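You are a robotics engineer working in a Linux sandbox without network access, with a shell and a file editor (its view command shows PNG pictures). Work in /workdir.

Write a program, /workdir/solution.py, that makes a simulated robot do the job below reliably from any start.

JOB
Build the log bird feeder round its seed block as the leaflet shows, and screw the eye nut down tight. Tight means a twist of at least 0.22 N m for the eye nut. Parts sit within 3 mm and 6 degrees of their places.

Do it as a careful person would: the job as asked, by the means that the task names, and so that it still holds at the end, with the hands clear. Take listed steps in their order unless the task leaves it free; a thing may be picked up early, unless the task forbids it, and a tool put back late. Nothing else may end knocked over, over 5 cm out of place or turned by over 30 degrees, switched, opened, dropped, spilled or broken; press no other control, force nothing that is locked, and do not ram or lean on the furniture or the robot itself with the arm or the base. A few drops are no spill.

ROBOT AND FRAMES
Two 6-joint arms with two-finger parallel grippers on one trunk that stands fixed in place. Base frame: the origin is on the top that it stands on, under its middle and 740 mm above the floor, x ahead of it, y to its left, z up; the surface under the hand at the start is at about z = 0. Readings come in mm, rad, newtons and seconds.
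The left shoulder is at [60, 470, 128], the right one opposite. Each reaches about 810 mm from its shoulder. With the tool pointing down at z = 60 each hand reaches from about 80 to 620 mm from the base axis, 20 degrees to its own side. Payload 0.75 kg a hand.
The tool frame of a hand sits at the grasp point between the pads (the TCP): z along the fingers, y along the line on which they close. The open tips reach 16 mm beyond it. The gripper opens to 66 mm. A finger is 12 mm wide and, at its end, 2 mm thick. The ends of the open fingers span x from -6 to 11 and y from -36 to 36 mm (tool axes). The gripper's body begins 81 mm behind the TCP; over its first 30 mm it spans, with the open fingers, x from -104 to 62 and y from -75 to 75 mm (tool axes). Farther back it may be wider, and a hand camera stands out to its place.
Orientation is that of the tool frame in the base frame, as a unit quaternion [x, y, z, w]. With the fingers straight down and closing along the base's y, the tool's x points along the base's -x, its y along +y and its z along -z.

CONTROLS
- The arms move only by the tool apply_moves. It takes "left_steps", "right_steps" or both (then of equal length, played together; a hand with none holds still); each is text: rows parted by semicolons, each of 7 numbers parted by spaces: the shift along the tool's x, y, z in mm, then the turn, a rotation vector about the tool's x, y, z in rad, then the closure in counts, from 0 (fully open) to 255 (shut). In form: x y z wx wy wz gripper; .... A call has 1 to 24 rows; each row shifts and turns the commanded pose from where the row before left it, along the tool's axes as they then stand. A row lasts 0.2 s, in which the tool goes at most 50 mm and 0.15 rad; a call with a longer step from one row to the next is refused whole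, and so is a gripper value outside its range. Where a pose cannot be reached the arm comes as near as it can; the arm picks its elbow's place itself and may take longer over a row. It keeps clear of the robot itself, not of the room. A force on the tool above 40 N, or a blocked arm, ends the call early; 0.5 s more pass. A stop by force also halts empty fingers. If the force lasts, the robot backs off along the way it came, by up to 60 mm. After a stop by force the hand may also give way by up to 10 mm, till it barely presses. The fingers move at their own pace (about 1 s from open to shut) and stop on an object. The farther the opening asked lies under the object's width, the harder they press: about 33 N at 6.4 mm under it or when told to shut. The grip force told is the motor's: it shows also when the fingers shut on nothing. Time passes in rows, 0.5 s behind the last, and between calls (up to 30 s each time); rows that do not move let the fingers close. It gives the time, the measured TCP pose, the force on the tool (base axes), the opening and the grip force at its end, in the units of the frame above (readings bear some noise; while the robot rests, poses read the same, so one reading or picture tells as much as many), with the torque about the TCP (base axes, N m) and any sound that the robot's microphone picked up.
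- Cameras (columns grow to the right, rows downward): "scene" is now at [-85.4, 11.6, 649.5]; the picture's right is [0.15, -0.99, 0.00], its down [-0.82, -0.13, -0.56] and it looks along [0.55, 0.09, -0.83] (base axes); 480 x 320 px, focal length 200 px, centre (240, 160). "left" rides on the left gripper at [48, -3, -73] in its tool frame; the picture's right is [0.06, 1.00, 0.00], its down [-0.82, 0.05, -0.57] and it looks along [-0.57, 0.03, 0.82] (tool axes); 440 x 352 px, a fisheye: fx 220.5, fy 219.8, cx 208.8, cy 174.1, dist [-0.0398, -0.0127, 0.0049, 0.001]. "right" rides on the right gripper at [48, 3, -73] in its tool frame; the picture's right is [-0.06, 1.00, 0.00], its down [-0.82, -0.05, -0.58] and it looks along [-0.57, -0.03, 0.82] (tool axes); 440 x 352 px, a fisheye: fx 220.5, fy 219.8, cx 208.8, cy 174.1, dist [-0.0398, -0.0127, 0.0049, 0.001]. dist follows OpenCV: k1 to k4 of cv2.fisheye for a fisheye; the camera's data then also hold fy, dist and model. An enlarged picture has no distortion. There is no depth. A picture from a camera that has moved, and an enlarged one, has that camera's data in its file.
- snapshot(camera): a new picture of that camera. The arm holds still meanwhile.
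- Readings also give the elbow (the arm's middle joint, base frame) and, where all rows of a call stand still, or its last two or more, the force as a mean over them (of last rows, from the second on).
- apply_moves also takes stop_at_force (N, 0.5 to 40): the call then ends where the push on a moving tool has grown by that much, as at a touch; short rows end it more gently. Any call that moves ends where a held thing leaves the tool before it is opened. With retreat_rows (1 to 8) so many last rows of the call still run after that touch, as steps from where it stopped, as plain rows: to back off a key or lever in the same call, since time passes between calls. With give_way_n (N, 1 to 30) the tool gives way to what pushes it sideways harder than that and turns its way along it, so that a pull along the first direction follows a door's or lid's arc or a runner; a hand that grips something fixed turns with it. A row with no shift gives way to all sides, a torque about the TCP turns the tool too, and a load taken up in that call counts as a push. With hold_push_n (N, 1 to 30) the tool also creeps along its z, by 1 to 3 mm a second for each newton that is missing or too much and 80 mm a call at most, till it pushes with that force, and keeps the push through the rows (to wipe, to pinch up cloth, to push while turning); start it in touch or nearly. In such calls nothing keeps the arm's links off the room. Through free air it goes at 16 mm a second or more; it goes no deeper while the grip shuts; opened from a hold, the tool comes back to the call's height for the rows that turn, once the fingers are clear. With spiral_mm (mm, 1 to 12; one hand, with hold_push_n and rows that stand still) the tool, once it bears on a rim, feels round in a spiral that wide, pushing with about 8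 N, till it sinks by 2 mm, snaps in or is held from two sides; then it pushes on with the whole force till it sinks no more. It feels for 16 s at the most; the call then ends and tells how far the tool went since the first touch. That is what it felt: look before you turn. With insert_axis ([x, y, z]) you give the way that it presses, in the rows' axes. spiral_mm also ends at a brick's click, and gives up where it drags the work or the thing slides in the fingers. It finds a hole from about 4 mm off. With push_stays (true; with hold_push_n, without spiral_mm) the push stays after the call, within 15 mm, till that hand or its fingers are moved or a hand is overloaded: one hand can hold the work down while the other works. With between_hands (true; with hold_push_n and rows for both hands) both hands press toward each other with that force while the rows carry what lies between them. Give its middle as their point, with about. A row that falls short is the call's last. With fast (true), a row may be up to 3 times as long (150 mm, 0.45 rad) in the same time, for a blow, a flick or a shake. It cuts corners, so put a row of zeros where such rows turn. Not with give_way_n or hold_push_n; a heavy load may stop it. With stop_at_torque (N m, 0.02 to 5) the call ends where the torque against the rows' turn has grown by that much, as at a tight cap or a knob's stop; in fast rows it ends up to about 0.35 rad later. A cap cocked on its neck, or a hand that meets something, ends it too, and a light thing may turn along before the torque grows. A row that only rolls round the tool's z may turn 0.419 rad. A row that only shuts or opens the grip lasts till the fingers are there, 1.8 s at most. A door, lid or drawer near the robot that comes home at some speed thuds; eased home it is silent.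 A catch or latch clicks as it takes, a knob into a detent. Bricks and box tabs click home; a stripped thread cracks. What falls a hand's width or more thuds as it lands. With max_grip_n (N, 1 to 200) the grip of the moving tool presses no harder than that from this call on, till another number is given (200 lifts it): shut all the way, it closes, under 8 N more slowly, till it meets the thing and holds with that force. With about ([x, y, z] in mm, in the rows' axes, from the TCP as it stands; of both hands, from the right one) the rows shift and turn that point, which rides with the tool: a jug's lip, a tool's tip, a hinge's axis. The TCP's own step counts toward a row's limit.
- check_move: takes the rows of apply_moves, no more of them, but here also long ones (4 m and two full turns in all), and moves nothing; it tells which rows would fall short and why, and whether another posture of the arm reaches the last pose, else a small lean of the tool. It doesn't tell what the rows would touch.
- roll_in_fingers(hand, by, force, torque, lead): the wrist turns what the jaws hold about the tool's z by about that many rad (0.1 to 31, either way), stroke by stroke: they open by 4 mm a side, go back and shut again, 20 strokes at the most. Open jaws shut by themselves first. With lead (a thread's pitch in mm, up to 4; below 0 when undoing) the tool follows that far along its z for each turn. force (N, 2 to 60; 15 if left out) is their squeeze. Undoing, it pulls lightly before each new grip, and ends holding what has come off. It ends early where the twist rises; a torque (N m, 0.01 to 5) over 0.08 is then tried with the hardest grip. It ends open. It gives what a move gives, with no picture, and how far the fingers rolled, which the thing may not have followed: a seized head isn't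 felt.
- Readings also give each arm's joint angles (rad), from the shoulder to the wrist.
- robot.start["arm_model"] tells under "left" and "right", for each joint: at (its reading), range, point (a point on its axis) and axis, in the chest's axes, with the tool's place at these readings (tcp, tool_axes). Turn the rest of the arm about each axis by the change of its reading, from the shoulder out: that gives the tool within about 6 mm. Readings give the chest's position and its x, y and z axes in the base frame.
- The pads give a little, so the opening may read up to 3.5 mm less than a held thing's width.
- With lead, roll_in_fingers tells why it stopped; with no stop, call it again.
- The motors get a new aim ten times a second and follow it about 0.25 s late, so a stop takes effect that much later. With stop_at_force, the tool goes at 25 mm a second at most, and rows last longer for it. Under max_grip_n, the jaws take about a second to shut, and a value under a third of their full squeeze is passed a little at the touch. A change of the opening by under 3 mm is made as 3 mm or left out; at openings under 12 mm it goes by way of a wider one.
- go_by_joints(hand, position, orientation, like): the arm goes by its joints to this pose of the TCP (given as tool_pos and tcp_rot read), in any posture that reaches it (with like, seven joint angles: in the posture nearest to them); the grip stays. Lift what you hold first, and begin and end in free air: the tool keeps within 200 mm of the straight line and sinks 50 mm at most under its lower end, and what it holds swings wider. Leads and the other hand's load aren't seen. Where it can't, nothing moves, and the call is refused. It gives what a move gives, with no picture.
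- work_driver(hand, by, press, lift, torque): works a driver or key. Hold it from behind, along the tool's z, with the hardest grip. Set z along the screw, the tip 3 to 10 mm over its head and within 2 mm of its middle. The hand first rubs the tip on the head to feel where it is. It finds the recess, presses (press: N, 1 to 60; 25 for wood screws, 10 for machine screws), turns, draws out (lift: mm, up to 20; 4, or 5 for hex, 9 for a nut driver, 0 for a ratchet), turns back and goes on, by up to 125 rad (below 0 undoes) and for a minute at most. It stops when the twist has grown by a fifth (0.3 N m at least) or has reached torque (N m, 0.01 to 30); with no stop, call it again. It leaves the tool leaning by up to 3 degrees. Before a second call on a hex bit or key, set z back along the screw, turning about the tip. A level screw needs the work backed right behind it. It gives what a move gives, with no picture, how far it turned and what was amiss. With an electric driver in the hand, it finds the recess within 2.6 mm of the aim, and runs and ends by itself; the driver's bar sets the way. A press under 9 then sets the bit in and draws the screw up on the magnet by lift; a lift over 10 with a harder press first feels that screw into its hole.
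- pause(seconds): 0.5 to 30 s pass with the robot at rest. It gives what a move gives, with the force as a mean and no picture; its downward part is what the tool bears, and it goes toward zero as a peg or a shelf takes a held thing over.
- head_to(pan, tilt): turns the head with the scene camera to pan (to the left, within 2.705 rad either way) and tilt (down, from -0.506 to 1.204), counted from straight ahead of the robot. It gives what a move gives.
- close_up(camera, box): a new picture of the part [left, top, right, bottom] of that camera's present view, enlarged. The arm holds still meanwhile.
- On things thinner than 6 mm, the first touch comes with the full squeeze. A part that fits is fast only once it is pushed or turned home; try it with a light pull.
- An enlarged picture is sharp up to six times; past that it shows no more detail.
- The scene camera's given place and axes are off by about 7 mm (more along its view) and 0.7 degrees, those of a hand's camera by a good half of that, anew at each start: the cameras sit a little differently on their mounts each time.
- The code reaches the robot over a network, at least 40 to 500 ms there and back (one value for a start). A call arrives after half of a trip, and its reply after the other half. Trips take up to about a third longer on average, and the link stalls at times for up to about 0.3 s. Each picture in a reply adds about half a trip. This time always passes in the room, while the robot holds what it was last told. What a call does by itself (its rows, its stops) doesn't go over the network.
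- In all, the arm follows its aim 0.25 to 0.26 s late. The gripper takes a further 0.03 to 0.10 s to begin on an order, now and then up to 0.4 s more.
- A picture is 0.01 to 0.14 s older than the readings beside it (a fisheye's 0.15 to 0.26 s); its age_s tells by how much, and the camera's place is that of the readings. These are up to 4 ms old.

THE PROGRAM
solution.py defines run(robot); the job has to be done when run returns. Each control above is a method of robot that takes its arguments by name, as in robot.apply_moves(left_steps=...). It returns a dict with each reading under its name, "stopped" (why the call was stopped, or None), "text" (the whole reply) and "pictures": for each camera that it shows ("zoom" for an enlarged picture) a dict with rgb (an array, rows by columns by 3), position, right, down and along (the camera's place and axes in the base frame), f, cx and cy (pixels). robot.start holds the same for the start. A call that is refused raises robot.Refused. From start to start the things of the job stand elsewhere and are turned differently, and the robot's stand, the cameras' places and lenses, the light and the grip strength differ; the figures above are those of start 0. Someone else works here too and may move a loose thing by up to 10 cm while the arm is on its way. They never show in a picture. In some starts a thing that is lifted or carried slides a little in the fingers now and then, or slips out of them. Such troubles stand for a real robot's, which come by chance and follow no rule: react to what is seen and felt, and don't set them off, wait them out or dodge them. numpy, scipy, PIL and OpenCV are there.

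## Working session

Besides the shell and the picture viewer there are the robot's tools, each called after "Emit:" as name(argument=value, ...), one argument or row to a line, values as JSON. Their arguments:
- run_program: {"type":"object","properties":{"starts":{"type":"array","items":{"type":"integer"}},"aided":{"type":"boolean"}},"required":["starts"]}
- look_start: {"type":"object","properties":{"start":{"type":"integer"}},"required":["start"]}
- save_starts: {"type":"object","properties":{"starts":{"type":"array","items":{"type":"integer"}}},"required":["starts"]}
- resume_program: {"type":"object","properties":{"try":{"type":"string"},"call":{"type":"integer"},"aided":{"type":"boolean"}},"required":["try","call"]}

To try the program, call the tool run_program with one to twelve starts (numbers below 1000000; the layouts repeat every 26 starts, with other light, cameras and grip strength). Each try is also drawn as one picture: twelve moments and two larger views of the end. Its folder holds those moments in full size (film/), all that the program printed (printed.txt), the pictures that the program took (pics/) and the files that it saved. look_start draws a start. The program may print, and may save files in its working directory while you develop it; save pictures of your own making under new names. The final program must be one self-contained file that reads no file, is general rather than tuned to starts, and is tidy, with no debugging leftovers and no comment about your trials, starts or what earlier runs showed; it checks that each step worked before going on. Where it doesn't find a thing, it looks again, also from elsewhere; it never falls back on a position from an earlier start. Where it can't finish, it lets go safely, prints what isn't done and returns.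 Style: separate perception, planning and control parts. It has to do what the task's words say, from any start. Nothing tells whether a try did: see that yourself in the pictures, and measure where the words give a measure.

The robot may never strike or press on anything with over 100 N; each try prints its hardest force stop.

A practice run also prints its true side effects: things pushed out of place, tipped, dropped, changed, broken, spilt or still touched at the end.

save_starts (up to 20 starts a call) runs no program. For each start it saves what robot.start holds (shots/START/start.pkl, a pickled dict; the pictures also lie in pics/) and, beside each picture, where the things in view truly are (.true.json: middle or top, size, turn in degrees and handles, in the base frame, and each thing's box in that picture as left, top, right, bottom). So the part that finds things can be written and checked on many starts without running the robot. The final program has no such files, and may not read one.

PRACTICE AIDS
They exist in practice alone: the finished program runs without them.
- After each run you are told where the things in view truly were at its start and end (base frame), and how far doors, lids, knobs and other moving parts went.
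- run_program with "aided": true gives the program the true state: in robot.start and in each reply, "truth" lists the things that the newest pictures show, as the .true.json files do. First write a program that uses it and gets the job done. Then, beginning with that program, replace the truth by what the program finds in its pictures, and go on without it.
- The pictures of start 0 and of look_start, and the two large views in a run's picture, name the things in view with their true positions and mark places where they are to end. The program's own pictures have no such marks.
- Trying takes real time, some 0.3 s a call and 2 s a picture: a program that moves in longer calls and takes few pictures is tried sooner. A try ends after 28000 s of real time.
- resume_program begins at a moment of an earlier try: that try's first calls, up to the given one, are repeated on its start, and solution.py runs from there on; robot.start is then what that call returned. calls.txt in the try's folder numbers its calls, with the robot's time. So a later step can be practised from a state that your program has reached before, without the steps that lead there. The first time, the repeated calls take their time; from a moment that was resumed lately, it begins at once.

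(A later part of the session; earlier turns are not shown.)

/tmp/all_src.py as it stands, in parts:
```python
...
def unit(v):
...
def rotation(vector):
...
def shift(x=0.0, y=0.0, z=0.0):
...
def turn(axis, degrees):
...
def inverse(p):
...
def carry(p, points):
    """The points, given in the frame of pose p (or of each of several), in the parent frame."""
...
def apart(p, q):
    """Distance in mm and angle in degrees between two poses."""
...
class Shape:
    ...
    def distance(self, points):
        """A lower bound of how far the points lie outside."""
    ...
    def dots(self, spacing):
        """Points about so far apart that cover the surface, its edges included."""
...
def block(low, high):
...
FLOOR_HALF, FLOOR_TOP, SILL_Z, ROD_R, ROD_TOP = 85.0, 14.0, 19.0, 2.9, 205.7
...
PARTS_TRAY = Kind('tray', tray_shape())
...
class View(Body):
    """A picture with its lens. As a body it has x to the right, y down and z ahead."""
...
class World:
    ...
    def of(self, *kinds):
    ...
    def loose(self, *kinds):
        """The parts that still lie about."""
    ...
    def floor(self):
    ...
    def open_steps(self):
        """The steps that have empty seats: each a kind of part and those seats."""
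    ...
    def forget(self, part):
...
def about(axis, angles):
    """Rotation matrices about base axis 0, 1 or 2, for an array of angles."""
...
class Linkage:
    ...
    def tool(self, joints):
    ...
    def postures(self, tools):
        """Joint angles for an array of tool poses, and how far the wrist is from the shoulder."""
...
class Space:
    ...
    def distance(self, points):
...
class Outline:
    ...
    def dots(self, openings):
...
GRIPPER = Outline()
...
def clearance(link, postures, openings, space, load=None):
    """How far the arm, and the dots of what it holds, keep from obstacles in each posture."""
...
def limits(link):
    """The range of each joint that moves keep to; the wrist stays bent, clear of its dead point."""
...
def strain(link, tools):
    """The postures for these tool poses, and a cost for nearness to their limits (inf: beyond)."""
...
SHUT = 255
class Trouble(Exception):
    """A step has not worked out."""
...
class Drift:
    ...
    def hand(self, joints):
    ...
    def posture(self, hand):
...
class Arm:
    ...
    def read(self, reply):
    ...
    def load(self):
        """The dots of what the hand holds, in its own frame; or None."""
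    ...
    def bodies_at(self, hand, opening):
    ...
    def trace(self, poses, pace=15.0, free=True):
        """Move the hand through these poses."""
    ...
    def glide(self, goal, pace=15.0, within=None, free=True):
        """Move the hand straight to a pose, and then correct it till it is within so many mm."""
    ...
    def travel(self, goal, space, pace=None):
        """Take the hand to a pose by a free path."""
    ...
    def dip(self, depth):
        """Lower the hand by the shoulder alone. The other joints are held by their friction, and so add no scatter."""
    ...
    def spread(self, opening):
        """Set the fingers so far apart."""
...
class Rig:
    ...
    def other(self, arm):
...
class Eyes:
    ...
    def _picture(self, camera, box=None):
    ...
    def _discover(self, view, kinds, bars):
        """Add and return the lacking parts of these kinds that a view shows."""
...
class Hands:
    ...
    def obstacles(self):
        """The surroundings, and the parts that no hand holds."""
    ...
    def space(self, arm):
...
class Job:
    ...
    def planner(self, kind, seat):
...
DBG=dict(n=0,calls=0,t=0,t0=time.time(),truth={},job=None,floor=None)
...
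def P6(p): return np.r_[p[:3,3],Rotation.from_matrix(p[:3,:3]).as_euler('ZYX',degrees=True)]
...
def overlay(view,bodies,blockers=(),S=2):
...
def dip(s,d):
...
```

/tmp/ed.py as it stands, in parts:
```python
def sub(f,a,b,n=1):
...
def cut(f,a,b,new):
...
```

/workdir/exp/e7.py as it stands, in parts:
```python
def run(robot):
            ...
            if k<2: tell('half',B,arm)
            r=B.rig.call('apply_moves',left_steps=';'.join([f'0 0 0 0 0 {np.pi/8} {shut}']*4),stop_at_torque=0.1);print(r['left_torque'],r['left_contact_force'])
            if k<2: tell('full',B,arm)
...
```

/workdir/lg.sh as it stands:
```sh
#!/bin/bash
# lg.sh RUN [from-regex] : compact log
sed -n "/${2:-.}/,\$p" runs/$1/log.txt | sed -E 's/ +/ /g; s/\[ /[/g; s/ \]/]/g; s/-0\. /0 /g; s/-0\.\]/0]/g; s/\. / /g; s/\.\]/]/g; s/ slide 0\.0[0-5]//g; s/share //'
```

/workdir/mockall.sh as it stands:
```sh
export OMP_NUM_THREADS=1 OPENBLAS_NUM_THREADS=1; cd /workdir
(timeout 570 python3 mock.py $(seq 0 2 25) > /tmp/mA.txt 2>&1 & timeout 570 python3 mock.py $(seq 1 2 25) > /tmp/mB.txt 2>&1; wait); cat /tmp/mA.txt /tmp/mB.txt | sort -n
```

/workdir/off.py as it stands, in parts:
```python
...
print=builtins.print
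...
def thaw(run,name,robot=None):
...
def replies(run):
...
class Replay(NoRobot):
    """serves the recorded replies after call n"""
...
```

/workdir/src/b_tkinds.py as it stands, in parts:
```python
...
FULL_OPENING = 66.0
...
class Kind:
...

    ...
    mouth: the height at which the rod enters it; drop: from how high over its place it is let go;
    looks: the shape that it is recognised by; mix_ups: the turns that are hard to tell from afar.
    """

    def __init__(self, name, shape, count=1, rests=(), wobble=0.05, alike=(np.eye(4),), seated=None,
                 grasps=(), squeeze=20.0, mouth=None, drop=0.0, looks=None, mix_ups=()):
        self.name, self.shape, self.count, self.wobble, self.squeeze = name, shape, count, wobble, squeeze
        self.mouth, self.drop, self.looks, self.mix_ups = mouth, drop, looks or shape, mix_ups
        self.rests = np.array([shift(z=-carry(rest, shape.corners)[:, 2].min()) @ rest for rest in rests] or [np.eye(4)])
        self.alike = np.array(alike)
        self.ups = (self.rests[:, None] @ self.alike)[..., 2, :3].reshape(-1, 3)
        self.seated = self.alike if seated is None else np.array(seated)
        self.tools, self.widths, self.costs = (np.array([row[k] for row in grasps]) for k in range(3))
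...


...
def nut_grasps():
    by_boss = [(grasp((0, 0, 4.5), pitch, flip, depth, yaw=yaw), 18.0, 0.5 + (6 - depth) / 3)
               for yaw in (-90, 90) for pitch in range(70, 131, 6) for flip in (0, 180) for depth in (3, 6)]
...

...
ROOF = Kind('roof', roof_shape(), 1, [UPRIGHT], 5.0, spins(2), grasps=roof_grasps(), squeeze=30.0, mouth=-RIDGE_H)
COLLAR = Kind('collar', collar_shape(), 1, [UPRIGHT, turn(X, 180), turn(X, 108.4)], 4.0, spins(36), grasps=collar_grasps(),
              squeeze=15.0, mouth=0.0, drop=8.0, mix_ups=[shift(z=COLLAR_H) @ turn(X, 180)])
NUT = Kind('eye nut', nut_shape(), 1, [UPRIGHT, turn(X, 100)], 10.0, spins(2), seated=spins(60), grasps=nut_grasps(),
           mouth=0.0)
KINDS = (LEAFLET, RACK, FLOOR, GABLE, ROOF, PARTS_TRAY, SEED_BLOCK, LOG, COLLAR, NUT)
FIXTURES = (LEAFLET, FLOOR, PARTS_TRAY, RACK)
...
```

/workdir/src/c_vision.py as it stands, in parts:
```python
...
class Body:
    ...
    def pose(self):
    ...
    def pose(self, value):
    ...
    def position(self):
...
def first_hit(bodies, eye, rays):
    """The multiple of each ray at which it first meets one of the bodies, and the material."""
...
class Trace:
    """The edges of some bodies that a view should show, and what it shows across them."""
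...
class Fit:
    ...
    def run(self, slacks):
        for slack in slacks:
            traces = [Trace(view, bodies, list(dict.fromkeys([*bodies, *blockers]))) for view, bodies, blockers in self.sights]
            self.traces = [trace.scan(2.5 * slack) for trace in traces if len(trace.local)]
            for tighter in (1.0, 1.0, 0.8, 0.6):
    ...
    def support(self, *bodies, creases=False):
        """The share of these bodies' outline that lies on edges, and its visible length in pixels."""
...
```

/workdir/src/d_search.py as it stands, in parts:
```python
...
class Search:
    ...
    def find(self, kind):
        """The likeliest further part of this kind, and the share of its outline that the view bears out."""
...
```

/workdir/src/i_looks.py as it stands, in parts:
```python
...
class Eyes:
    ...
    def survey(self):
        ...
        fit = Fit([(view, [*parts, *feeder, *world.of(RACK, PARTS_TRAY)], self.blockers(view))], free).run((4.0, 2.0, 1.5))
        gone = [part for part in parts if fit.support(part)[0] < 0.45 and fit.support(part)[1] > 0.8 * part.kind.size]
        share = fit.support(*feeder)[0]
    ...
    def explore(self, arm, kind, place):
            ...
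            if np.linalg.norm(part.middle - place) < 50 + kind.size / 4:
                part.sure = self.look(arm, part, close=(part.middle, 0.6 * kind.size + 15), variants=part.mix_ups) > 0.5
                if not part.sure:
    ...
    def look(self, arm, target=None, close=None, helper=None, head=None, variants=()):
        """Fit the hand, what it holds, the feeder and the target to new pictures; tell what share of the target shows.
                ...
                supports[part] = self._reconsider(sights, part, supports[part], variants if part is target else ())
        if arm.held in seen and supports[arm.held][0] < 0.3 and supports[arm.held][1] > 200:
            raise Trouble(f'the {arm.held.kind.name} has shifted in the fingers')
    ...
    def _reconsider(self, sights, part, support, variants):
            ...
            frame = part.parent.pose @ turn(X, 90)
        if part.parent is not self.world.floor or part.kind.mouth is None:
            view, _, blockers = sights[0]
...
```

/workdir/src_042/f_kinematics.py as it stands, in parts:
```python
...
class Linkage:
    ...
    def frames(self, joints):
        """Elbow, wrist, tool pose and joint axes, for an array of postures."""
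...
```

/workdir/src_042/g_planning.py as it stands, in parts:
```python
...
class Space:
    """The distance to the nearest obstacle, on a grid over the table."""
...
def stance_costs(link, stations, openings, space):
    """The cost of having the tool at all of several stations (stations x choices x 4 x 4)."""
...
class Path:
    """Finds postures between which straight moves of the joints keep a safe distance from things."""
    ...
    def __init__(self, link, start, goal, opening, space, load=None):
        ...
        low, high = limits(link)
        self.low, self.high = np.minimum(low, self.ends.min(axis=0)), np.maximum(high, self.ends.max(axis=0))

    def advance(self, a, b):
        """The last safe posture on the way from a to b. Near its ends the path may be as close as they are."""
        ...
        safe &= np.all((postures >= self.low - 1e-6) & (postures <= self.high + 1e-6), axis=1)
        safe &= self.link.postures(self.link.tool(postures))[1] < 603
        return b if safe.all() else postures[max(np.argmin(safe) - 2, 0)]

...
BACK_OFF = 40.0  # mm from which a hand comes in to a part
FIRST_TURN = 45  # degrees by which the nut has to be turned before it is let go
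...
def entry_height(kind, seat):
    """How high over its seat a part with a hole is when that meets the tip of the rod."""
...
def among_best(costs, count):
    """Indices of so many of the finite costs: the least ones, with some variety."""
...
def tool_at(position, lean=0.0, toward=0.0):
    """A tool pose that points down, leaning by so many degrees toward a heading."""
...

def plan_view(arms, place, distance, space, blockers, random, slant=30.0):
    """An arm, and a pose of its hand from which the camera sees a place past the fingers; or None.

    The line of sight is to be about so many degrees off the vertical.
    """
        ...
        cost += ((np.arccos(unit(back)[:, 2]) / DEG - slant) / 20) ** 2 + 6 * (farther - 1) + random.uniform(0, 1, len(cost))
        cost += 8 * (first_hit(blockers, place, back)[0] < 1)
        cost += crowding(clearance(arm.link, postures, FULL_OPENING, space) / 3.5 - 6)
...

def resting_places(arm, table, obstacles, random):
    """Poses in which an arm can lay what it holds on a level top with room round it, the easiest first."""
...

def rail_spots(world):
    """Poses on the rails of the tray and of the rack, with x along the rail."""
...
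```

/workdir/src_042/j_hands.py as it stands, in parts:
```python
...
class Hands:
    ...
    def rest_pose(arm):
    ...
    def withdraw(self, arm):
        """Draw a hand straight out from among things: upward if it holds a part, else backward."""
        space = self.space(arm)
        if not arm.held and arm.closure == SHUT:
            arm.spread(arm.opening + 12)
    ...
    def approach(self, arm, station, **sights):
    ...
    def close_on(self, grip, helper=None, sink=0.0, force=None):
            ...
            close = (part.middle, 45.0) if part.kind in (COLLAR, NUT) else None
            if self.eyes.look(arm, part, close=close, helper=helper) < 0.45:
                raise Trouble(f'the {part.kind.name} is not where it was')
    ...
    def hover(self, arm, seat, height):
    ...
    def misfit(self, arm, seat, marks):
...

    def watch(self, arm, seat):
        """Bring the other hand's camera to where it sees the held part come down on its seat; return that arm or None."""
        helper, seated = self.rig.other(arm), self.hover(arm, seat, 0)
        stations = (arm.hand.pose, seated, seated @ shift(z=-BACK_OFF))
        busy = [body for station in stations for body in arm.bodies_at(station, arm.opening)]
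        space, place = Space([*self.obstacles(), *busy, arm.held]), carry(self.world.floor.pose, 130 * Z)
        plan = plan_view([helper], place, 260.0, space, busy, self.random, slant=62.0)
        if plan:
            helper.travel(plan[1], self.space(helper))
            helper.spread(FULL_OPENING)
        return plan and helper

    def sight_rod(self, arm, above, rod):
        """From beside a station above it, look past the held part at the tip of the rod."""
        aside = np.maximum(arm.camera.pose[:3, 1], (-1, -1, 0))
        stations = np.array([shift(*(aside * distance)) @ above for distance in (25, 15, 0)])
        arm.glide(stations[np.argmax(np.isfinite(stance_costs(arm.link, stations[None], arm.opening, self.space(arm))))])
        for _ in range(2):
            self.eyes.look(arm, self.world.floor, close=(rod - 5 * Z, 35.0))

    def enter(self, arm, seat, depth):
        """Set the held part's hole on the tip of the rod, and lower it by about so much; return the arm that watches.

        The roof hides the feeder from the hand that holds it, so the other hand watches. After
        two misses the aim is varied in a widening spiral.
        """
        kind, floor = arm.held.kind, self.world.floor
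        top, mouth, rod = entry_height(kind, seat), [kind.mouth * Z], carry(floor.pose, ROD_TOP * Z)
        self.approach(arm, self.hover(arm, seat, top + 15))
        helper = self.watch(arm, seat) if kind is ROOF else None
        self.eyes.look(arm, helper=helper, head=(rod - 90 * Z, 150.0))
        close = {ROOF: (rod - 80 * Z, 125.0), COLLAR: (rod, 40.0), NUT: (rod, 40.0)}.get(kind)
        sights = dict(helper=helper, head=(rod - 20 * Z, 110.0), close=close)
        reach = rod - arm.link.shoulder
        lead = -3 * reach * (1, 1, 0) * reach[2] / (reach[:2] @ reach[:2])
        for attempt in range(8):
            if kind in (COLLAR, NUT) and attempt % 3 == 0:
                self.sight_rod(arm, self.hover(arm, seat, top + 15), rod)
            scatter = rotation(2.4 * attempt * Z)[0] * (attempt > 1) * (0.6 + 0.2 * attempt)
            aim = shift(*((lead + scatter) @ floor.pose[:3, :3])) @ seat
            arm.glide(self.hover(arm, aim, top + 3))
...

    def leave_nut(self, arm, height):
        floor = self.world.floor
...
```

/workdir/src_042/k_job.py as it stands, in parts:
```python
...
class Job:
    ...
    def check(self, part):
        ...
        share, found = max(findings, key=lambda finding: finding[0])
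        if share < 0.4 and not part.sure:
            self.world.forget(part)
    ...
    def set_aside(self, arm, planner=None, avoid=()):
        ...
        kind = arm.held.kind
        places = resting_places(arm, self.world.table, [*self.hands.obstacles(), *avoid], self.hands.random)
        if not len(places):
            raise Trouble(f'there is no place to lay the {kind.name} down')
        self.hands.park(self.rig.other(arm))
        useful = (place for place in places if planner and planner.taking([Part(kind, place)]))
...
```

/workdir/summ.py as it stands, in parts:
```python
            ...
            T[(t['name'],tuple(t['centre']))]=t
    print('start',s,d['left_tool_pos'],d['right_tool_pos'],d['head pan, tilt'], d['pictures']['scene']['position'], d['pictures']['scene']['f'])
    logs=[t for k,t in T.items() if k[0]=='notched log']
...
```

```bash
cd /workdir && ./lg.sh 042_start91 'take eye' | cut -c1-170 | grep -v '^rack\|misfit align' | awk 'NR<14 || NR>50' | head -70; ls runs/042_start91/cp_1*.bin
```

```text
take eye nut cost 1.9 left [583.2 384.1 10.8 -91.4 0.2 -0.2] [583.7 398.3 44.6 -91.1 -49.8 179.7] w 7.0
 L145 c793 l 0.75/1725 0.72/779 hand [0 0 -0.2 -0.2 -0.1 0.2] tgt [-0.3 0.2 1.4 -0.6 0 0] fl [0.6 -0.4 0] Terr [-1.3 1.8 -0.9] yaw 1 tilt 0/0
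 grip left 5.6 18.2
 L146 c802 l 0.63/3676 0.57/88 hand [1.1 -0.2 1.3 0.2 0.1 0] held [0 -0.1 0 -0.1 0 -0.4] fl [0.1 0.4 0] T none slide 0.14[4 0.6 -15.7 -0.9 5.9 0] BEST [0 0 0 0 0 0.1] 0.5
 L147 c805 l 0.56/2187 0.57/37 0.37/471 hand [-0.1 0 -0.7 0.1 0.2 0] held [1.5 0.2 12.6 0.1 16.1 1.6] tgt [0.3 0.7 0 0 0 0.1] fl [0.3 0.7 0.1] Terr [0 0 -0.1] yaw 0 tilt 
 L148 c807 l 0.61/2015 0.25/19 0.61/301 hand [-0.1 0 -0.4 0.1 0.1 0] held [-1.9 0 -7 -0.3 -5.4 0.1] tgt [-0.2 -0.1 0 0 0 -0.1] fl [-0.2 -0.1 -0.1] Terr [0 0 -0.1] yaw 0 t
 sighted [('roof', array([0.2, 1.3, 189.3, -89.8, -0.6, 0.1])), ('collar', array([0.2, 0.5, 188.3, 140.1, 0.9, -0.4]))]
 L149 c811 l 0.65/3430 0.51/259 hand [-0.1 -0.5 0.5 0 -0.1 0] held [-2.2 0.3 -0.6 1.1 4 -1.3] fl [-0.4 -0.3 -0.1] T none slide 0.12[11.5 1.9 -7.9 1 -5.9 0.1] BEST [-0.8 -
 L150 c815 l 0.70/3530 0.69/226 hand [-0.2 -0.3 0.1 0 -0.1 -0.1] held [1.1 0.2 -0.8 0.1 -0.6 -0.4] fl [0.1 0.1 0] T none slide 0.12[7.8 0.9 -14.7 0.8 -5.9 0.1] BEST [0.1 
 L151 c828 l 0.69/3515 0.64/229 hand [-0.1 0.2 -0.3 0.1 0 0] held [1.9 0 0.2 0.1 -2.9 0.4] fl [-0.1 -0.1 0] T none
 L152 c837 l 0.65/3582 0.57/313 hand [0.3 0.3 0.5 0 -0.1 0] held [0.6 0.1 -0.6 -0.2 -0.2 -0.1] fl [-0.3 -0.1 0] T none
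 L153 c848 l 0.66/3563 0.67/347 hand [-0.5 -0.1 -0.2 0.1 0.1 0] held [1.9 0 -2.8 -0.6 0.4 0.4] fl [0.6 0.2 0.1] Terr [0.1 -0.3 1.6] yaw 0 tilt 0/7 slide 0.09[-1.2 -0.4 -1
 misfit enter [[-0.4, 0.3, 3.4]]
 misfit enter [[-1.3, 0.3, 3.5]]
 dip 8.5 moved [1.1 -1.2 -0.7]
 L175 c1016 l 0.71/3940 0.71/438 hand [0.1 0 0.3 -0.1 -0.1 0] held [0 0 0.1 0.4 0.4 -0.7] fl [0 -0.1 0] Terr [1.5 -0.7 2.2] yaw -0 tilt 2/1 slide 0.15[-1.1 -0.4 -15.5 -1.
 misfit enter [[0.1, -0.7, 3.1]]
 dip -1.9 moved [-0.2 -0.9 -0.2]
 L176 c1021 l 0.71/3967 0.75/459 hand [0.1 -0.1 -0.2 0 -0.1 -0.1] held [0 0 0 -0.3 0.2 0.5] fl [0.1 0.1 0] Terr [1.7 -0.5 2.7] yaw -1 tilt 1/3 slide 0.13[-1.4 -0.3 -15.5 
PRINT c1022 Trouble: the left arm has fallen short
CP 1022 stage 1 try 3 t 1472 real 2960
PRINT c1023 Trouble: no free path for the left arm
CP 1023 stage 1 try 4 t 1473 real 2977
PRINT c1023 Trouble: no free path for the left arm
CP 1023 stage 1 try 5 t 1473 real 2990
PRINT c1023 Trouble: no free path for the left arm
CP 1023 stage 1 try 6 t 1473 real 3002
PRINT c1023 Trouble: no free path for the left arm
CP 1023 stage 1 try 7 t 1473 real 3014
PRINT c1023 Trouble: no free path for the left arm
CP 1023 stage 1 try 8 t 1473 real 3025
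PRINT c1023 Trouble: no free path for the left arm
CP 1023 stage 1 try 9 t 1473 real 3037
PRINT c1023 Trouble: no free path for the left arm
CP 1023 stage 1 try 10 t 1473 real 3049
PRINT c1023 Trouble: no free path for the left arm
CP 1023 stage 1 try 11 t 1473 real 3059
PRINT c1023 Trouble: no free path for the left arm
CP 1023 stage 1 try 12 t 1473 real 3073
PRINT c1023 Trouble: no free path for the left arm
put down [472.6 292.5 10.7 -87.1 0 0]
PRINT c1023 Trouble: no free path for the left arm
put down [447.9 217.8 10.7 -137.8 0 0]
PRINT c1023 Trouble: no free path for the left arm
put down [562.7 244.5 10.7 -3.4 0 0]
PRINT c1023 Trouble: no free path for the left arm
PRINT c1023 Trouble: no free path for the left arm
PRINT c1023 Not done Still to be put in place: 1 x eye nut; then the eye nut has to be tightened.
PRINT c1023 t 1473 real 3134
runs/042_start91/cp_1022.bin
runs/042_start91/cp_1023.bin
runs/042_start91/cp_105.bin
runs/042_start91/cp_147.bin
runs/042_start91/cp_177.bin
```

```bash
cd /workdir && ./lg.sh 042_start91 'take eye' | grep -E 'dip|misfit enter|sighted|PRINT' | cut -c1-120 | head -50; cat > /tmp/t41.py <<'E'
import sys;sys.path.insert(0,'/workdir')
from off import *
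J,_=thaw('042_start91','cp_1023');a=J.rig.arms[0];H=J.hands
sp=H.space(a);print(P6(a.hand.pose),a.joints,a.held.kind.name,P6(a.held.pose),P6(J.world.floor.pose))
print('clear',clearance(a.link,a.joints[None],a.opening,sp,a.load()),clearance(a.link,a.joints[None],a.opening,sp))
print(a.link.postures(a.link.tool(a.joints))[1],limits(a.link))
for k in range(1,5):
    goal=shift(z=25*k)@a.hand.pose;p,c=strain(a.link,goal);print(c,a.link.postures(goal)[1],clearance(a.link,p[None],a.opening,sp,a.load()))
E
python3 /tmp/t41.py
```

```text
 sighted [('roof', array([0.2, 1.3, 189.3, -89.8, -0.6, 0.1])), ('collar', array([0.2, 0.5, 188.3, 140.1, 0.9, -0.4]))]
 misfit enter [[-0.4, 0.3, 3.4]]
 dip 8.4 moved [-0.1 -2.7 -2.8]
 misfit enter [[0.1, -1.9, 2.7]]
 dip -2.3 moved [0.5 -0.6 2.9]
 misfit enter [[-0.5, 0.6, 3.1]]
 dip 8.1 moved [0.6 -0.2 -3.5]
 misfit enter [[0.6, 0.2, 0.1]]
 dip -4.9 moved [0 0 0]
 misfit enter [[0.2, 1.4, 3.4]]
 dip 8.4 moved [0.8 -2 -3.4]
 misfit enter [[1.1, -0.0, 0.3]]
 dip -4.7 moved [-0.2 1 5.8]
 sighted [('roof', array([0 , 1.7, 188.7, -89.8, -0.5, 0.1])), ('collar', array([0.4, 0 , 189.6, 140.1, 0.2, 0]))]
 misfit enter [[0.5, -1.0, 4.1]]
 dip 9.1 moved [1.7 1.6 -4.1]
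 misfit enter [[2.5, 0.1, -0.1]]
 dip -5.1 moved [-0.3 1 6.4]
 misfit enter [[-1.3, 0.3, 3.5]]
 dip 8.5 moved [1.1 -1.2 -0.7]
 misfit enter [[0.1, -0.7, 3.1]]
 dip -1.9 moved [-0.2 -0.9 -0.2]
PRINT c1022 Trouble: the left arm has fallen short
PRINT c1023 Trouble: no free path for the left arm
PRINT c1023 Trouble: no free path for the left arm
PRINT c1023 Trouble: no free path for the left arm
PRINT c1023 Trouble: no free path for the left arm
PRINT c1023 Trouble: no free path for the left arm
PRINT c1023 Trouble: no free path for the left arm
PRINT c1023 Trouble: no free path for the left arm
PRINT c1023 Trouble: no free path for the left arm
PRINT c1023 Trouble: no free path for the left arm
PRINT c1023 Trouble: no free path for the left arm
PRINT c1023 Trouble: no free path for the left arm
PRINT c1023 Trouble: no free path for the left arm
PRINT c1023 Trouble: no free path for the left arm
PRINT c1023 Trouble: no free path for the left arm
PRINT c1023 Not done Still to be put in place: 1 x eye nut; then the eye nut has to be tightened.
PRINT c1023 t 1473 real 3134
[472.1  50.1 235.4   8.1 -29.6 179.6] [ 0.9  0.8  0.3 -0.5  1.7 -2.2] eye nut [479.8  51.5 205.8   8.1  -0.5   0.2] [479.3  52.6   0.2 -87.5   0.3   0.3]
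clear [-14.9] [-14.9]
605.1355932002102 (array([-3. , -1.8,  0.1, -3. ,  0.2, -3. ]), array([3. , 1.2, 3. , 3. , 1.9, 3. ]))
inf 618.5118747820819 [-15.8]
inf 631.2717704938782 [-10.7]
inf 644.748910195671 [8.1]
inf 658.8992837866308 [27.4]
```

```bash
cd /workdir && cat >> /tmp/t41.py <<'E'
elbow,wrist,tools,_=a.link.frames(a.joints[None]);print(elbow,wrist)
d=sp.distance(carry(tools,GRIPPER.dots(a.opening)))-GRIPPER.margins;k=np.argmin(d);print(d.min(),carry(tools,GRIPPER.dots(a.opening)).reshape(-1,3)[k],GRIPPER.closed[k])
f=wrist[:,None]+np.linspace(0,1,9)[:,None]*(elbow-wrist)[:,None];print(sp.distance(f))
for b in H.obstacles()+J.rig.arms[1].bodies:
    print(getattr(getattr(b,'kind',None),'name','-'),round(float(b.shape.distance(carry(inverse(b.pose),carry(tools,GRIPPER.dots(a.opening)).reshape(-1,3))).min()),1),end=' | ')
print(P6(J.rig.arms[1].hand.pose))
R=replies('042_start91')
for n in range(1017,1024): print(n,R[n][0],str(R[n][1])[:150],R[n][2].get('left_tool_pos'),R[n][2].get('left_contact_force'),R[n][2]['text'][-200:] if n>1021 else '')
E
python3 /tmp/t41.py | tail -n +9; cat src/f_kinematics.py; sed -n 1,30p src/d_search.py
```

```text
14.317867279052734 [477.8  53.6 220.2] [-1.7 -0.  16. ]
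[[68.  68.  68.  68.  68.  68.  64.6 37.5 50. ]]
- 235.9 | log rack 202.0 | floor 14.3 | leaflet 117.7 | gable 48.3 | gable 48.3 | roof 31.3 | tray 202.0 | log 161.0 | log 145.0 | log 129.0 | log 145.0 | log 129.0 | log 177.0 | log 177.0 | log 113.0 | log 161.0 | log 113.0 | seed block 130.0 | collar 21.4 | - 482.4 | - 351.8 | - 483.7 | - 369.8 | - 373.1 | - 494.7 | - 420.3 | [ 295.2 -480.7  297.8  179.7    1.5 -179.9]
1017 apply_moves {'left_steps': '13.00381 -2.92891 -24.23448 -0.03755 0.02963 -0.01762 255;0.00000 -0.00000 0.00000 -0.00000 -0.00000 0.00000 255'} [481.4, 50.8, 239.9] [1.7, -4.1, -1.5] 
1018 apply_moves {'left_steps': '-5.31528 0.50138 15.84543 0.02264 -0.01609 0.01518 255;-0.47653 0.08903 0.22395 -0.00155 -0.01052 0.00164 255;0.55711 -0.98762 0.35909 [482.5, 52.1, 239.8] [-8.3, 10.0, -1.0] 
1019 snapshot {'camera': 'left'} None None 
1020 close_up {'camera': 'left', 'box': [138, 79, 272, 213]} None None 
1021 close_up {'camera': 'scene', 'box': [181, 91, 268, 149]} None None 
1022 apply_moves {'left_steps': '-2.20225 3.23386 -0.39554 -0.00613 0.00394 -0.00484 255;-0.47990 -0.15724 0.16766 0.00199 -0.00264 0.00369 255;2.81553 -3.46458 1.7813 [483.5, 52.0, 236.5] [-8.3, 10.5, -1.1] ]
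left joints allow a turn about the tool's z of: [0.873, -5.236]
chest position: [-0.0, 0.0, 127.9]
chest axes: [[1.0, 0.0, 0.0001], [0.0, 1.0, 0.0], [-0.0001, 0.0, 1.0]]
head pan, tilt: [0.0, 0.901]
1023 go_by_joints {'hand': 'left', 'position': [484.5116072385471, 51.5554221081717, 243.22060778292305], 'orientation': [0.9580700965673996, 0.08525257727937563, 0.273 [483.6, 51.9, 236.6] [-8.6, 12.0, -2.9] 361, 0.0, 1.71, 0.065, 1.761, -0.124]
right_elbow: [10.4, -467.2, 430.1]
chest position: [-0.0, 0.0, 127.9]
chest axes: [[1.0, 0.0, 0.0], [0.0, 1.0, 0.0], [0.0, 0.0, 1.0]]
head pan, tilt: [0.0, 0.901]
# ======================================================================================
# Planning: the arm
# ======================================================================================

def about(axis, angles):
    """Rotation matrices about base axis 0, 1 or 2, for an array of angles."""
    a, b = (axis + 1) % 3, (axis + 2) % 3
    out = np.zeros((*np.shape(angles), 3, 3))
    out[..., axis, axis] = 1
    out[..., a, a] = out[..., b, b] = np.cos(angles)
    out[..., b, a] = np.sin(angles)
    out[..., a, b] = -np.sin(angles)
    return out


class Linkage:
    """One arm's links. Its joints: waist, shoulder, elbow, forearm roll, wrist pitch, wrist roll."""

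    REAL = [0, 1, 3, 4, 5, 6]
    UPPER = np.array([60.0, 0.0, 300.0])
    FOREARM = 300.0
    HAND = 199.7

    def __init__(self, model, chest):
        self.shoulder, self.lean, self.zero = np.add(model['point'][1], chest), np.eye(3), np.zeros(6)
        self.mirror = np.sign(model['axis'][0][2])
        self.signs = np.array([self.mirror, 1, 1, self.mirror, 1, self.mirror])
        self.low, self.high = np.array(model['range'])[self.REAL].T

    def frames(self, joints):
        """Elbow, wrist, tool pose and joint axes, for an array of postures."""
        q = (joints + self.zero) * self.signs
        waist = self.lean @ about(2, q[..., 0])
        upper = waist @ about(1, q[..., 1])
        fore = upper @ about(1, q[..., 2]) @ about(2, q[..., 3])
        hand = fore @ about(1, q[..., 4]) @ about(2, q[..., 5])
        elbow = self.shoulder + upper @ self.UPPER
        wrist = elbow + fore[..., 2] * self.FOREARM
        tool = np.zeros((*q.shape[:-1], 4, 4))
        tool[..., :3, :3], tool[..., :3, 3], tool[..., 3, 3] = hand, wrist + hand[..., 2] * self.HAND, 1
        axes = np.stack([waist[..., 2], waist[..., 1], waist[..., 1], fore[..., 2], fore[..., 1], hand[..., 2]], axis=-2)
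        return elbow, wrist, tool, axes * self.signs[:, None]

    def tool(self, joints):
        return self.frames(joints)[2]

    def jacobian(self, joints):
        """The tool's twist for a unit turn of each joint, as columns."""
        elbow, wrist, tool, axes = self.frames(joints)
        pivots = np.array([self.shoulder, self.shoulder, elbow, wrist, wrist, wrist])
        return np.vstack([np.cross(axes, tool[:3, 3] - pivots).T, axes.T])

    def postures(self, tools):
        """Joint angles for an array of tool poses, and how far the wrist is from the shoulder."""
        wrist = (tools[..., :3, 3] - tools[..., :3, 2] * self.HAND - self.shoulder) @ self.lean
        stretch = np.linalg.norm(wrist, axis=-1)
        upper, crank = np.linalg.norm(self.UPPER), np.arctan2(self.UPPER[0], self.UPPER[2])
        bend = np.arccos(np.clip((stretch ** 2 - upper ** 2 - self.FOREARM ** 2) / (2 * upper * self.FOREARM), -1, 1))
        waist = np.arctan2(wrist[..., 1], wrist[..., 0])
        shoulder = (np.arctan2(np.hypot(wrist[..., 0], wrist[..., 1]), wrist[..., 2]) - crank
                    - np.arctan2(self.FOREARM * np.sin(bend), upper + self.FOREARM * np.cos(bend)))
        elbow = bend + crank
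        rest = np.swapaxes(self.lean @ about(2, waist) @ about(1, shoulder + elbow), -1, -2) @ tools[..., :3, :3]
        joints = [waist, shoulder, elbow, np.arctan2(rest[..., 1, 2], rest[..., 0, 2]),
                  np.arccos(np.clip(rest[..., 2, 2], -1, 1)), np.arctan2(rest[..., 2, 1], -rest[..., 2, 0])]
        return np.stack(joints, axis=-1) * self.signs - self.zero, stretch


# ======================================================================================
# Perception: finding the parts
# ======================================================================================

def find_table(view):
    """The table, as the outline of the patches of mat at its level."""
    points = np.moveaxis(np.mgrid[0:800:4, -800:800:4, 0:1][..., 0], 0, -1)
    pixels = view.project(points)
    mat = (view.shows(pixels) & (view.likeness(pixels, MAT) > 0.3)).astype(np.uint8)
    patch = points[cv2.morphologyEx(mat, cv2.MORPH_OPEN, np.ones((6, 6))) > 0][:, :2]
    corners = cv2.approxPolyDP(cv2.convexHull(patch.astype(np.float32)), 6, True)[:, 0]
    return Body(np.eye(4), Backdrop([Solid(extrude(corners, 2, -2, 0), MAT)], step=40.0))


def surroundings(table):
    """The room that the arms keep out of: the furniture beside the table, and the mast of the head."""
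    low, high = table.shape.low[1] - 25, table.shape.high[1] + 50
    boxes = [((0, low - 300, 0), (900, low, 230)), ((0, high, 0), (900, high + 300, 230)), ((0, -60, 0), (70, 60, 600))]
    return Body(np.eye(4), Shape([Solid(block(*box), ANY) for box in boxes], step=200.0))


def rest_belief(kind, height=None, slip=6.0, swing=8.0):
    """The information about a part that lies somewhere near here, on a level top."""
    wobble = kind.wobble
    return information((slip, slip, height or min(0.05 + wobble / 2, 2.0)), (wobble, wobble, swing))


def levelling(kind, poses):
    """The rotation vector that takes a part in a pose (or in each of several) to the nearest of its ways to lie."""
    ups = kind.ups[np.argmax(poses[..., 2, :3] @ kind.ups.T, axis=-1)]
```

```bash
cd /workdir && cat > /tmp/e1.py <<'E'
exec(open('/tmp/ed.py').read())
cut('j_hands.py','    def watch(self, arm, seat):','    def leave_nut(','''    def watch(self, arm, seat):
        """Bring the other hand's camera to where it sees the held part come down on its seat; return that arm or None."""
        helper, is_nut = self.rig.other(arm), arm.held.kind is NUT
        seated = [self.hover(arm, seat @ turn(Z, -angle), 0) for angle in np.linspace(0, FIRST_TURN, 3 if is_nut else 1)]
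        stations = (arm.hand.pose, *seated, seated[-1] @ shift(z=-BACK_OFF))
        busy = [body for station in stations for body in arm.bodies_at(station, arm.opening)]
        height, distance = (ROD_TOP + 3, 170.0) if is_nut else (130.0, 260.0)
        space, place = Space([*self.obstacles(), *busy, arm.held]), carry(self.world.floor.pose, height * Z)
        plan = plan_view([helper], place, distance, space, busy, self.random, 62.0, is_nut * unit(place - arm.camera.position))
        if plan:
            helper.travel(plan[1], self.space(helper))
            helper.spread(FULL_OPENING)
        return plan and helper

    def sight_rod(self, arm, above, rod, helper):
        """From beside a station above it, look past the held part at the tip of the rod."""
        aside = np.maximum(arm.camera.pose[:3, 1], (-1, -1, 0))
        stations = np.array([shift(*(aside * distance)) @ above for distance in (25, 15, 0)])
        arm.glide(stations[np.argmax(np.isfinite(stance_costs(arm.link, stations[None], arm.opening, self.space(arm))))])
        for _ in range(2):
            self.eyes.look(arm, self.world.floor, close=(rod - 5 * Z, 35.0), helper=helper)

    def entries(self, arm, seat, depth):
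        """Set the held part's hole on the tip of the rod and lower it by about so much, again and again.

        Each time, this yields the sights that guide it: for the roof and the nut, the other hand
        watches. After two misses the aim is varied in a widening spiral.
        """
        kind, floor = arm.held.kind, self.world.floor
        top, mouth, rod = entry_height(kind, seat), [kind.mouth * Z], carry(floor.pose, ROD_TOP * Z)
        self.approach(arm, self.hover(arm, seat, top + 15))
        helper = self.watch(arm, seat) if kind in (ROOF, NUT) else None
        self.eyes.look(arm, helper=helper, head=(rod - 90 * Z, 150.0))
        close = {ROOF: (rod - 80 * Z, 125.0), COLLAR: (rod, 40.0), NUT: (rod + 8 * Z, 40.0)}.get(kind)
        sights = dict(helper=helper, head=(rod - 20 * Z, 110.0), close=close)
        reach = rod - arm.link.shoulder
        lead = -3 * reach * (1, 1, 0) * reach[2] / (reach[:2] @ reach[:2])
        for attempt in range(8):
            if attempt and not np.isfinite(strain(arm.link, self.hover(arm, seat, top))[1]):
                break
            if kind in (COLLAR, NUT) and attempt % 3 == 0:
                self.sight_rod(arm, self.hover(arm, seat, top + 15), rod, helper)
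            scatter = rotation(2.4 * attempt * Z)[0] * (attempt > 1) * (0.6 + 0.2 * attempt)
            aim = shift(*((lead + scatter) @ floor.pose[:3, :3])) @ seat
            arm.glide(self.hover(arm, aim, top + 3))
            self.align(arm, aim, top + 3, mouth, 0.5, **sights)
            arm.dip(self.misfit(arm, seat, mouth)[0, 2] - top + depth + 3)
            yield sights
        raise Trouble(f'the {kind.name} does not go over the rod')

    def thread(self, arm, seat):
        """Lower the held part down the rod onto its seat."""
        kind, top = arm.held.kind, entry_height(arm.held.kind, seat)
        for sights in self.entries(arm, seat, 6.0):
            self.eyes.look(arm, **sights)
            error = self.misfit(arm, seat, [kind.mouth * Z])[0]
            if error[2] < top - 3 and np.linalg.norm(error[:2]) < 5:
                break
            arm.dip(error[2] - top - 5)
        for height in np.linspace(top, 12, int(top / 50) + 1)[1:]:
            arm.glide(self.hover(arm, seat, height), pace=10.0, free=False)
            self.eyes.look(arm)
        arm.glide(self.hover(arm, seat, kind.drop), pace=4.0, free=False)
        self.release(arm, seat, sights['helper'])

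    def start_nut(self, arm, seat):
        """Set the nut on the rod and give it its first turn, till the thread has caught."""
        angles = np.arange(0, 2 * FIRST_TURN + 1, 3)
        for _ in self.entries(arm, seat, 2.0):
            arc = np.array([self.hover(arm, seat @ turn(Z, -angle), -5) for angle in angles])
            costs = stance_costs(arm.link, np.array([arc, arc @ shift(z=-BACK_OFF)]), arm.width + 15, self.space(arm))
            arm.trace(arc[np.logical_and.accumulate((angles <= FIRST_TURN) | np.isfinite(costs))], free=False)
            if self.leave_if_caught(arm):
                return

    def leave_if_caught(self, arm):
        """Pull lightly at the held nut, and leave it on the rod if it does not come up; tell whether it is left."""
        height = arm.held.position[2]
        arm.dip(-8.0)
        if arm.held.position[2] < height + 3.5:
            arm.dip(0.0)
            self.leave_nut(arm, ROD_TOP - 2)
        return not arm.held

''')
sub('j_hands.py','''        space = self.space(arm)
        if not arm.held and arm.closure == SHUT:''','''        if arm.held and arm.held.kind is NUT and apart(arm.held.pose, self.world.floor.pose @ shift(z=ROD_TOP))[0] < 6:
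            self.leave_if_caught(arm)
        space = self.space(arm)
        if not arm.held and arm.closure == SHUT:''')
sub('j_hands.py','helper=helper) < 0.45:','helper=helper) < part.kind.bar:')
sub('b_tkinds.py','''    looks: the shape that it is recognised by; mix_ups: the turns that are hard to tell from afar.
''','''    looks: the shape that it is recognised by; mix_ups: the turns that are hard to tell from afar;
    bar: the share of its outline that a picture has to bear out where it is expected.
''')
sub('b_tkinds.py','looks=None, mix_ups=()):','looks=None, mix_ups=(), bar=0.45):')
sub('b_tkinds.py','self.mouth, self.drop, self.looks, self.mix_ups = mouth, drop, looks or shape, mix_ups','self.mouth, self.drop, self.looks, self.mix_ups, self.bar = mouth, drop, looks or shape, mix_ups, bar')
sub('b_tkinds.py','''           mouth=0.0)
KINDS''','''           squeeze=30.0, mouth=0.0, bar=0.25)
KINDS''')
sub('b_tkinds.py','18.0, 0.5 + (6 - depth) / 3)','18.0, 0.5 + (6 - depth) / 3 + (max(pitch - 85, 0) / 25) ** 2)')
sub('g_planning.py','''random, slant=30.0):''','''random, slant=30.0, across=(0, 0, 0)):''')
sub('g_planning.py','''    The line of sight is to be about so many degrees off the vertical.''','''    The line of sight is to be about so many degrees off the vertical, and perhaps across a direction.''')
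sub('g_planning.py','''        cost += 8 * (first_hit(blockers, place, back)[0] < 1)''','''        cost += 8 * (first_hit(blockers, place, back)[0] < 1) + 4 * (unit(back) @ across) ** 2''')
sub('g_planning.py','''        self.low, self.high = np.minimum(low, self.ends.min(axis=0)), np.maximum(high, self.ends.max(axis=0))
''','''        self.low, self.high = np.minimum(low, self.ends.min(axis=0)), np.maximum(high, self.ends.max(axis=0))
        self.longest = max(603, *link.postures(link.tool(self.ends))[1] + 0.1)
''')
sub('g_planning.py','[1] < 603\n','[1] < self.longest\n')
sub('c_vision.py','''            traces = [Trace(view, bodies, list(dict.fromkeys([*bodies, *blockers]))) for view, bodies, blockers in self.sights]''','''            traces = [Trace(view, bodies, list(dict.fromkeys([*bodies, *blockers])))
                      for view, bodies, blockers in self.sights if bodies]''')
sub('i_looks.py','''        if arm.held in seen and supports[arm.held][0] < 0.3 and''','''        if arm.held in seen and supports[arm.held][0] < arm.held.kind.bar / 1.5 and''')
sub('i_looks.py','''        if part.parent is not self.world.floor or part.kind.mouth is None:''','''        if part.kind is not NUT and (part.parent is not self.world.floor or part.kind.mouth is None):''')
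sub('i_looks.py','''variants=part.mix_ups) > 0.5''','''variants=part.mix_ups) > kind.bar + 0.05''')
sub('i_looks.py','''fit.support(part)[0] < 0.45 and fit''','''fit.support(part)[0] < part.kind.bar and fit''')
sub('k_job.py','''        if share < 0.4 and not part.sure:''','''        if share < min(part.kind.bar + 0.08, 0.4) and not part.sure:''')
cut('g_planning.py','def resting_places(','def rail_spots(','''def hanging_poses(arm):
    """Poses of what an arm holds, with the fingers pointing down and all just clear of the ground."""
    tools = np.array([tool_at((0, 0, 0), lean) @ turn(Z, flip) for lean in (0, 20, 40) for flip in (0, 180)])
    lowest = carry(tools, np.vstack([arm.load(), GRIPPER.dots(arm.width)]))[..., 2].min(axis=1)
    return np.array([shift(z=4 - low) @ tool @ arm.held.local for tool, low in zip(tools, lowest)])


def resting_places(arm, rests, table, obstacles, random):
    """Poses in which an arm can lay what it holds in one of these ways on a level top with room round it, the easiest first."""
    kind, space, count = arm.held.kind, Space(obstacles), 4000
    places = random.choice(rests, count)
    places[:, :3] = about(2, random.uniform(0, 2 * np.pi, count)) @ places[:, :3]
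    places[:, :2, 3] += random.uniform((340, -560), (660, 560), (count, 2))
    feet = carry(places, block(kind.shape.low - 8, kind.shape.high + 8)) * (1, 1, 0)
    reach = first_hit([table, *obstacles], 1e5 * Z, feet.reshape(-1, 3) - 1e5 * Z)[0].reshape(count, -1)
    ground = np.where(np.isfinite(reach), np.maximum(1 - reach, 0) * 1e5, 1e3)
    places[:, 2, 3] += ground[:, 0]
    places = places[(np.ptp(ground, axis=1) < 1) & (ground[:, 0] < 15)]
    places = places[space.distance(carry(places, kind.dots[::2]) + 16 * Z).min(axis=1) > 14]
    tools = shift(z=kind.drop) @ places @ inverse(arm.held.local)
    stations = np.array([shift(z=25) @ tools, tools, tools @ shift(z=-BACK_OFF)])
    cost = stance_costs(arm.link, stations, min(arm.width + 10, FULL_OPENING), space)
    cost += np.linalg.norm(places[:, :3, 3] - arm.held.position, axis=1) / 150
    return places[among_best(cost, 8)]


''')
sub('b_tkinds.py','''        self.ups = (self.rests[:, None] @ self.alike)[..., 2, :3].reshape(-1, 3)
''','''        self.lyings = (self.rests[:, None] @ self.alike).reshape(-1, 4, 4)
''')
sub('d_search.py','''    ups = kind.ups[np.argmax(poses[..., 2, :3] @ kind.ups.T, axis=-1)]''','''    ups = kind.lyings[np.argmax(poses[..., 2, :3] @ kind.lyings[:, 2, :3].T, axis=-1), 2, :3]''')
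sub('k_job.py','''        places = resting_places(arm, self.world.table, [*self.hands.obstacles(), *avoid], self.hands.random)
        if not len(places):
            raise Trouble(f'there is no place to lay the {kind.name} down')
''','''        for rests in (kind.lyings, hanging_poses(arm)):
            places = resting_places(arm, rests, self.world.table, [*self.hands.obstacles(), *avoid], self.hands.random)
            if len(places):
                break
        else:
            raise Trouble(f'there is no place to lay the {kind.name} down')
''')
E
python3 /tmp/e1.py && grep -n "\.ups" src/*.py t3*.py t40.py | head; cat > /tmp/t42.py <<'E'
import sys;sys.path.insert(0,'/workdir')
from off import *
J,_=thaw('042_start91','cp_1023');a=J.rig.arms[0];H=J.hands
print(Path(a.link,a.joints,a.drift.posture(H.rest_pose(a)),a.opening,H.space(a),a.load()).find() is not None)
J,_=thaw('042_start86','cp_711');a=J.rig.arms[0];H=J.hands
for r in (NUT.lyings,hanging_poses(a)):
    P=resting_places(a,r,J.world.table,H.obstacles(),H.random);print(len(P),[P6(p) for p in P[:2]])
E
python3 /tmp/t42.py
```

```text
src/k_job.py:15:        self.upset, self.tight_strokes = False, 0
src/k_job.py:41:            self.upset = True
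src/k_job.py:50:        if self.upset:
src/k_job.py:83:        self.upset, world.stale = False, True
True
0 []
8 [array([ 333.6,  468.6,   46.6,  -64.7,   -0.3, -174.2]), array([ 416.5,  497.9,   46.6,    6.8,   -0.3, -174.2])]
```

```bash
cd /workdir && ls runs/042_start87/cp_*.bin | sort -t_ -k3 -n | tail -8 | xargs -n1 basename | tr '\n' ' '; ls runs/042_start87/explore_*.bin | xargs -n1 basename | head -5 | tr '\n' ' '; cat t38.py | head -30; cat t33.py | head -40
```

```text
cp_822.bin cp_921.bin cp_1019.bin cp_1118.bin cp_1207.bin cp_1296.bin cp_1390.bin cp_1485.bin explore_0034.bin explore_0294.bin explore_0489.bin explore_0571.bin explore_0582.bin """nut search on the saved close-ups"""
from off import *
ims=[]
for run in sorted(os.path.basename(p) for p in glob.glob('/workdir/runs/042_*')):
    rb=Replay(run);count=0
    for line_ in open(f'/workdir/runs/{run}/log.txt').read().split('explore eye nut',1)[1].split('\n'):
        if not line_.startswith('  L') or ' tgt ' not in line_: continue
        k=int(line_.split()[0][1:]);J,(arm,target,kw)=thaw(run,f'look_{k:03d}',rb);rb.n=n=DBG['calls']
        if target.kind is not NUT or target.parent is not None or not kw.get('close') or count>=4: continue
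        count+=1;w=J.world;whole=J.eyes._picture(arm.side);pic=J.eyes._picture(arm.side,(0,0,1,1));rb.n=n
        try: J.eyes.look(arm,target,**kw)
        except Exception as e: print(e)
        old=target.pose;w.forget(target);view=View(pic,arm.camera);t0=time.time()
        wv=View(whole,arm.camera);found=J.eyes._discover(wv,[NUT],(0.5,));part=found[0] if found else None;sup=0
        if part: sup=best_fit([(v,[part],J.eyes.blockers(v)) for v in (wv,view)],part,[part.pose]+[part.pose@m for m in part.mix_ups],J.eyes._belief(part))[0]
        print(run[9:],k,'%.1fs'%(time.time()-t0),'%.2f'%sup,part and (part.middle,'axis',(part.pose[:3,2]*100).round(),'ring',(part.pose[:3,1]*100*np.sign(part.pose[:3,1]@(.3,.2,1))).round(),'old',target.middle,(old[:3,2]*100).round()),flush=True)
        im=overlay(view,[part],J.eyes._robot_in(view),1) if part else view.rgb[:,:,::-1].astype(np.uint8)
        ims.append(cv2.resize(im,(320,320),interpolation=cv2.INTER_AREA));cv2.putText(ims[-1],f"{run[9:]} {k}",(2,14),0,0.5,(0,0,255),1)
grid(ims,5)
from t32 import *
for n in map(int,sys.argv[1:]):
    J=built(n,9);w=J.world;nut=w.of(NUT)[0];kind,seats=w.open_steps()[0];pl=J.planner(kind,seats[0])
    print('layout',n,w.floor.position[:2],'nut',nut.position,nut.pose[:3,2],'hard',pl.hardness)
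    for arm in J.rig.arms:
        c=pl.seatings[arm][0];print(arm.side,'boss',np.isfinite(c[NUT.widths>10]).sum(),'ring',np.round(c[NUT.widths<10],1))
        t,_=pl._takings(arm,nut,np.arange(len(c)));print('  take boss',np.isfinite(t[NUT.widths>10]).sum(),np.round(np.sort(t)[:4],1),'ring',np.isfinite(t[NUT.widths<10]).sum())
    g=pl.taking([nut]);print('taking',g and g.cost)xargs: basename: terminated by signal 13
```

```bash
cd /workdir && bash mockall.sh
```

```text
0 Hlog*2 Hgab OK | cpu 25
1 Hlog Heye OK | cpu 23
2 Hlog*2 Heye OK | cpu 26
3 Hlog*2 OK | cpu 26
4 Hlog*2 OK | cpu 24
5 Hlog*2 Hgab OK | cpu 27
6 Hlog*2 OK | cpu 23
7 Hroo OK | cpu 22
8 Hlog*3 Heye OK | cpu 27
9 Hroo Heye OK | cpu 24
10 Hlog*2 OK | cpu 23
11 Hlog*3 OK | cpu 25
12 Hlog OK | cpu 21
13 Hlog*2 OK | cpu 21
14 Hlog*2 OK | cpu 22
15 Hroo Heye OK | cpu 19
16 Hlog*2 OK | cpu 26
17 Hlog*2 OK | cpu 25
18 Hlog*2 OK | cpu 21
19 Hroo OK | cpu 22
20 Hlog OK | cpu 20
21 Hlog*2 Hgab OK | cpu 26
22 Hlog*2 OK | cpu 26
23 Hlog*3 OK | cpu 27
24 Hlog*2 Heye OK | cpu 28
25 Hlog*2 OK | cpu 25
```

```bash
cd /workdir && cat > /tmp/t43.py <<'E'
import sys;sys.path.insert(0,'/workdir')
from off import *
rb=Replay('042_start87');J,(arm,kind,place)=thaw('042_start87','explore_0571',rb);rb.n=DBG['calls']
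w=J.world
try: J.eyes.look(arm)
except Exception as e: print(e)
view=View(J.eyes._picture(arm.side),arm.camera)
for p in w.loose(NUT): w.forget(p)
nut,=J.eyes._discover(view,[NUT],(0.52,));nut.sure=True
print(P6(nut.pose),nut.middle,nut.pose[:3,2],'lowest',carry(nut.pose,NUT.dots)[:,2].min(),P6(w.of(PARTS_TRAY)[0].pose),carry(inverse(w.of(PARTS_TRAY)[0].pose),nut.middle))
kind,seats=w.open_steps()[0];pl=J.planner(kind,seats[0])
for f in (pl.taking,pl.lifting):
    g=f([nut]);print(g and (g.cost,g.arm.side,P6(nut.pose@g.tool),g.width))
cv2.imwrite('/workdir/m.png',overlay(view,[nut],S=2))
E
QUIET=1 python3 /tmp/t43.py
```

```text
[ 573.6  296.3   26.2 -118.4  -10.2 -125. ] [588.  286.1  14.1] [ 0.7 -0.5 -0.6] lowest 0.4538468444388215 [458.3 247.6   0.   -1.9  -0.   -0. ] [128.3  42.8  14.1]
(np.float64(10.172137268690234), 'left', array([ 580.5,  294. ,   33.4,  151.5,   -1. , -169.8]), np.float64(18.0))
(np.float64(4.5695541921898215), 'left', array([ 580.5,  294. ,   33.4,  151.5,   -1. , -169.8]), np.float64(18.0))
```

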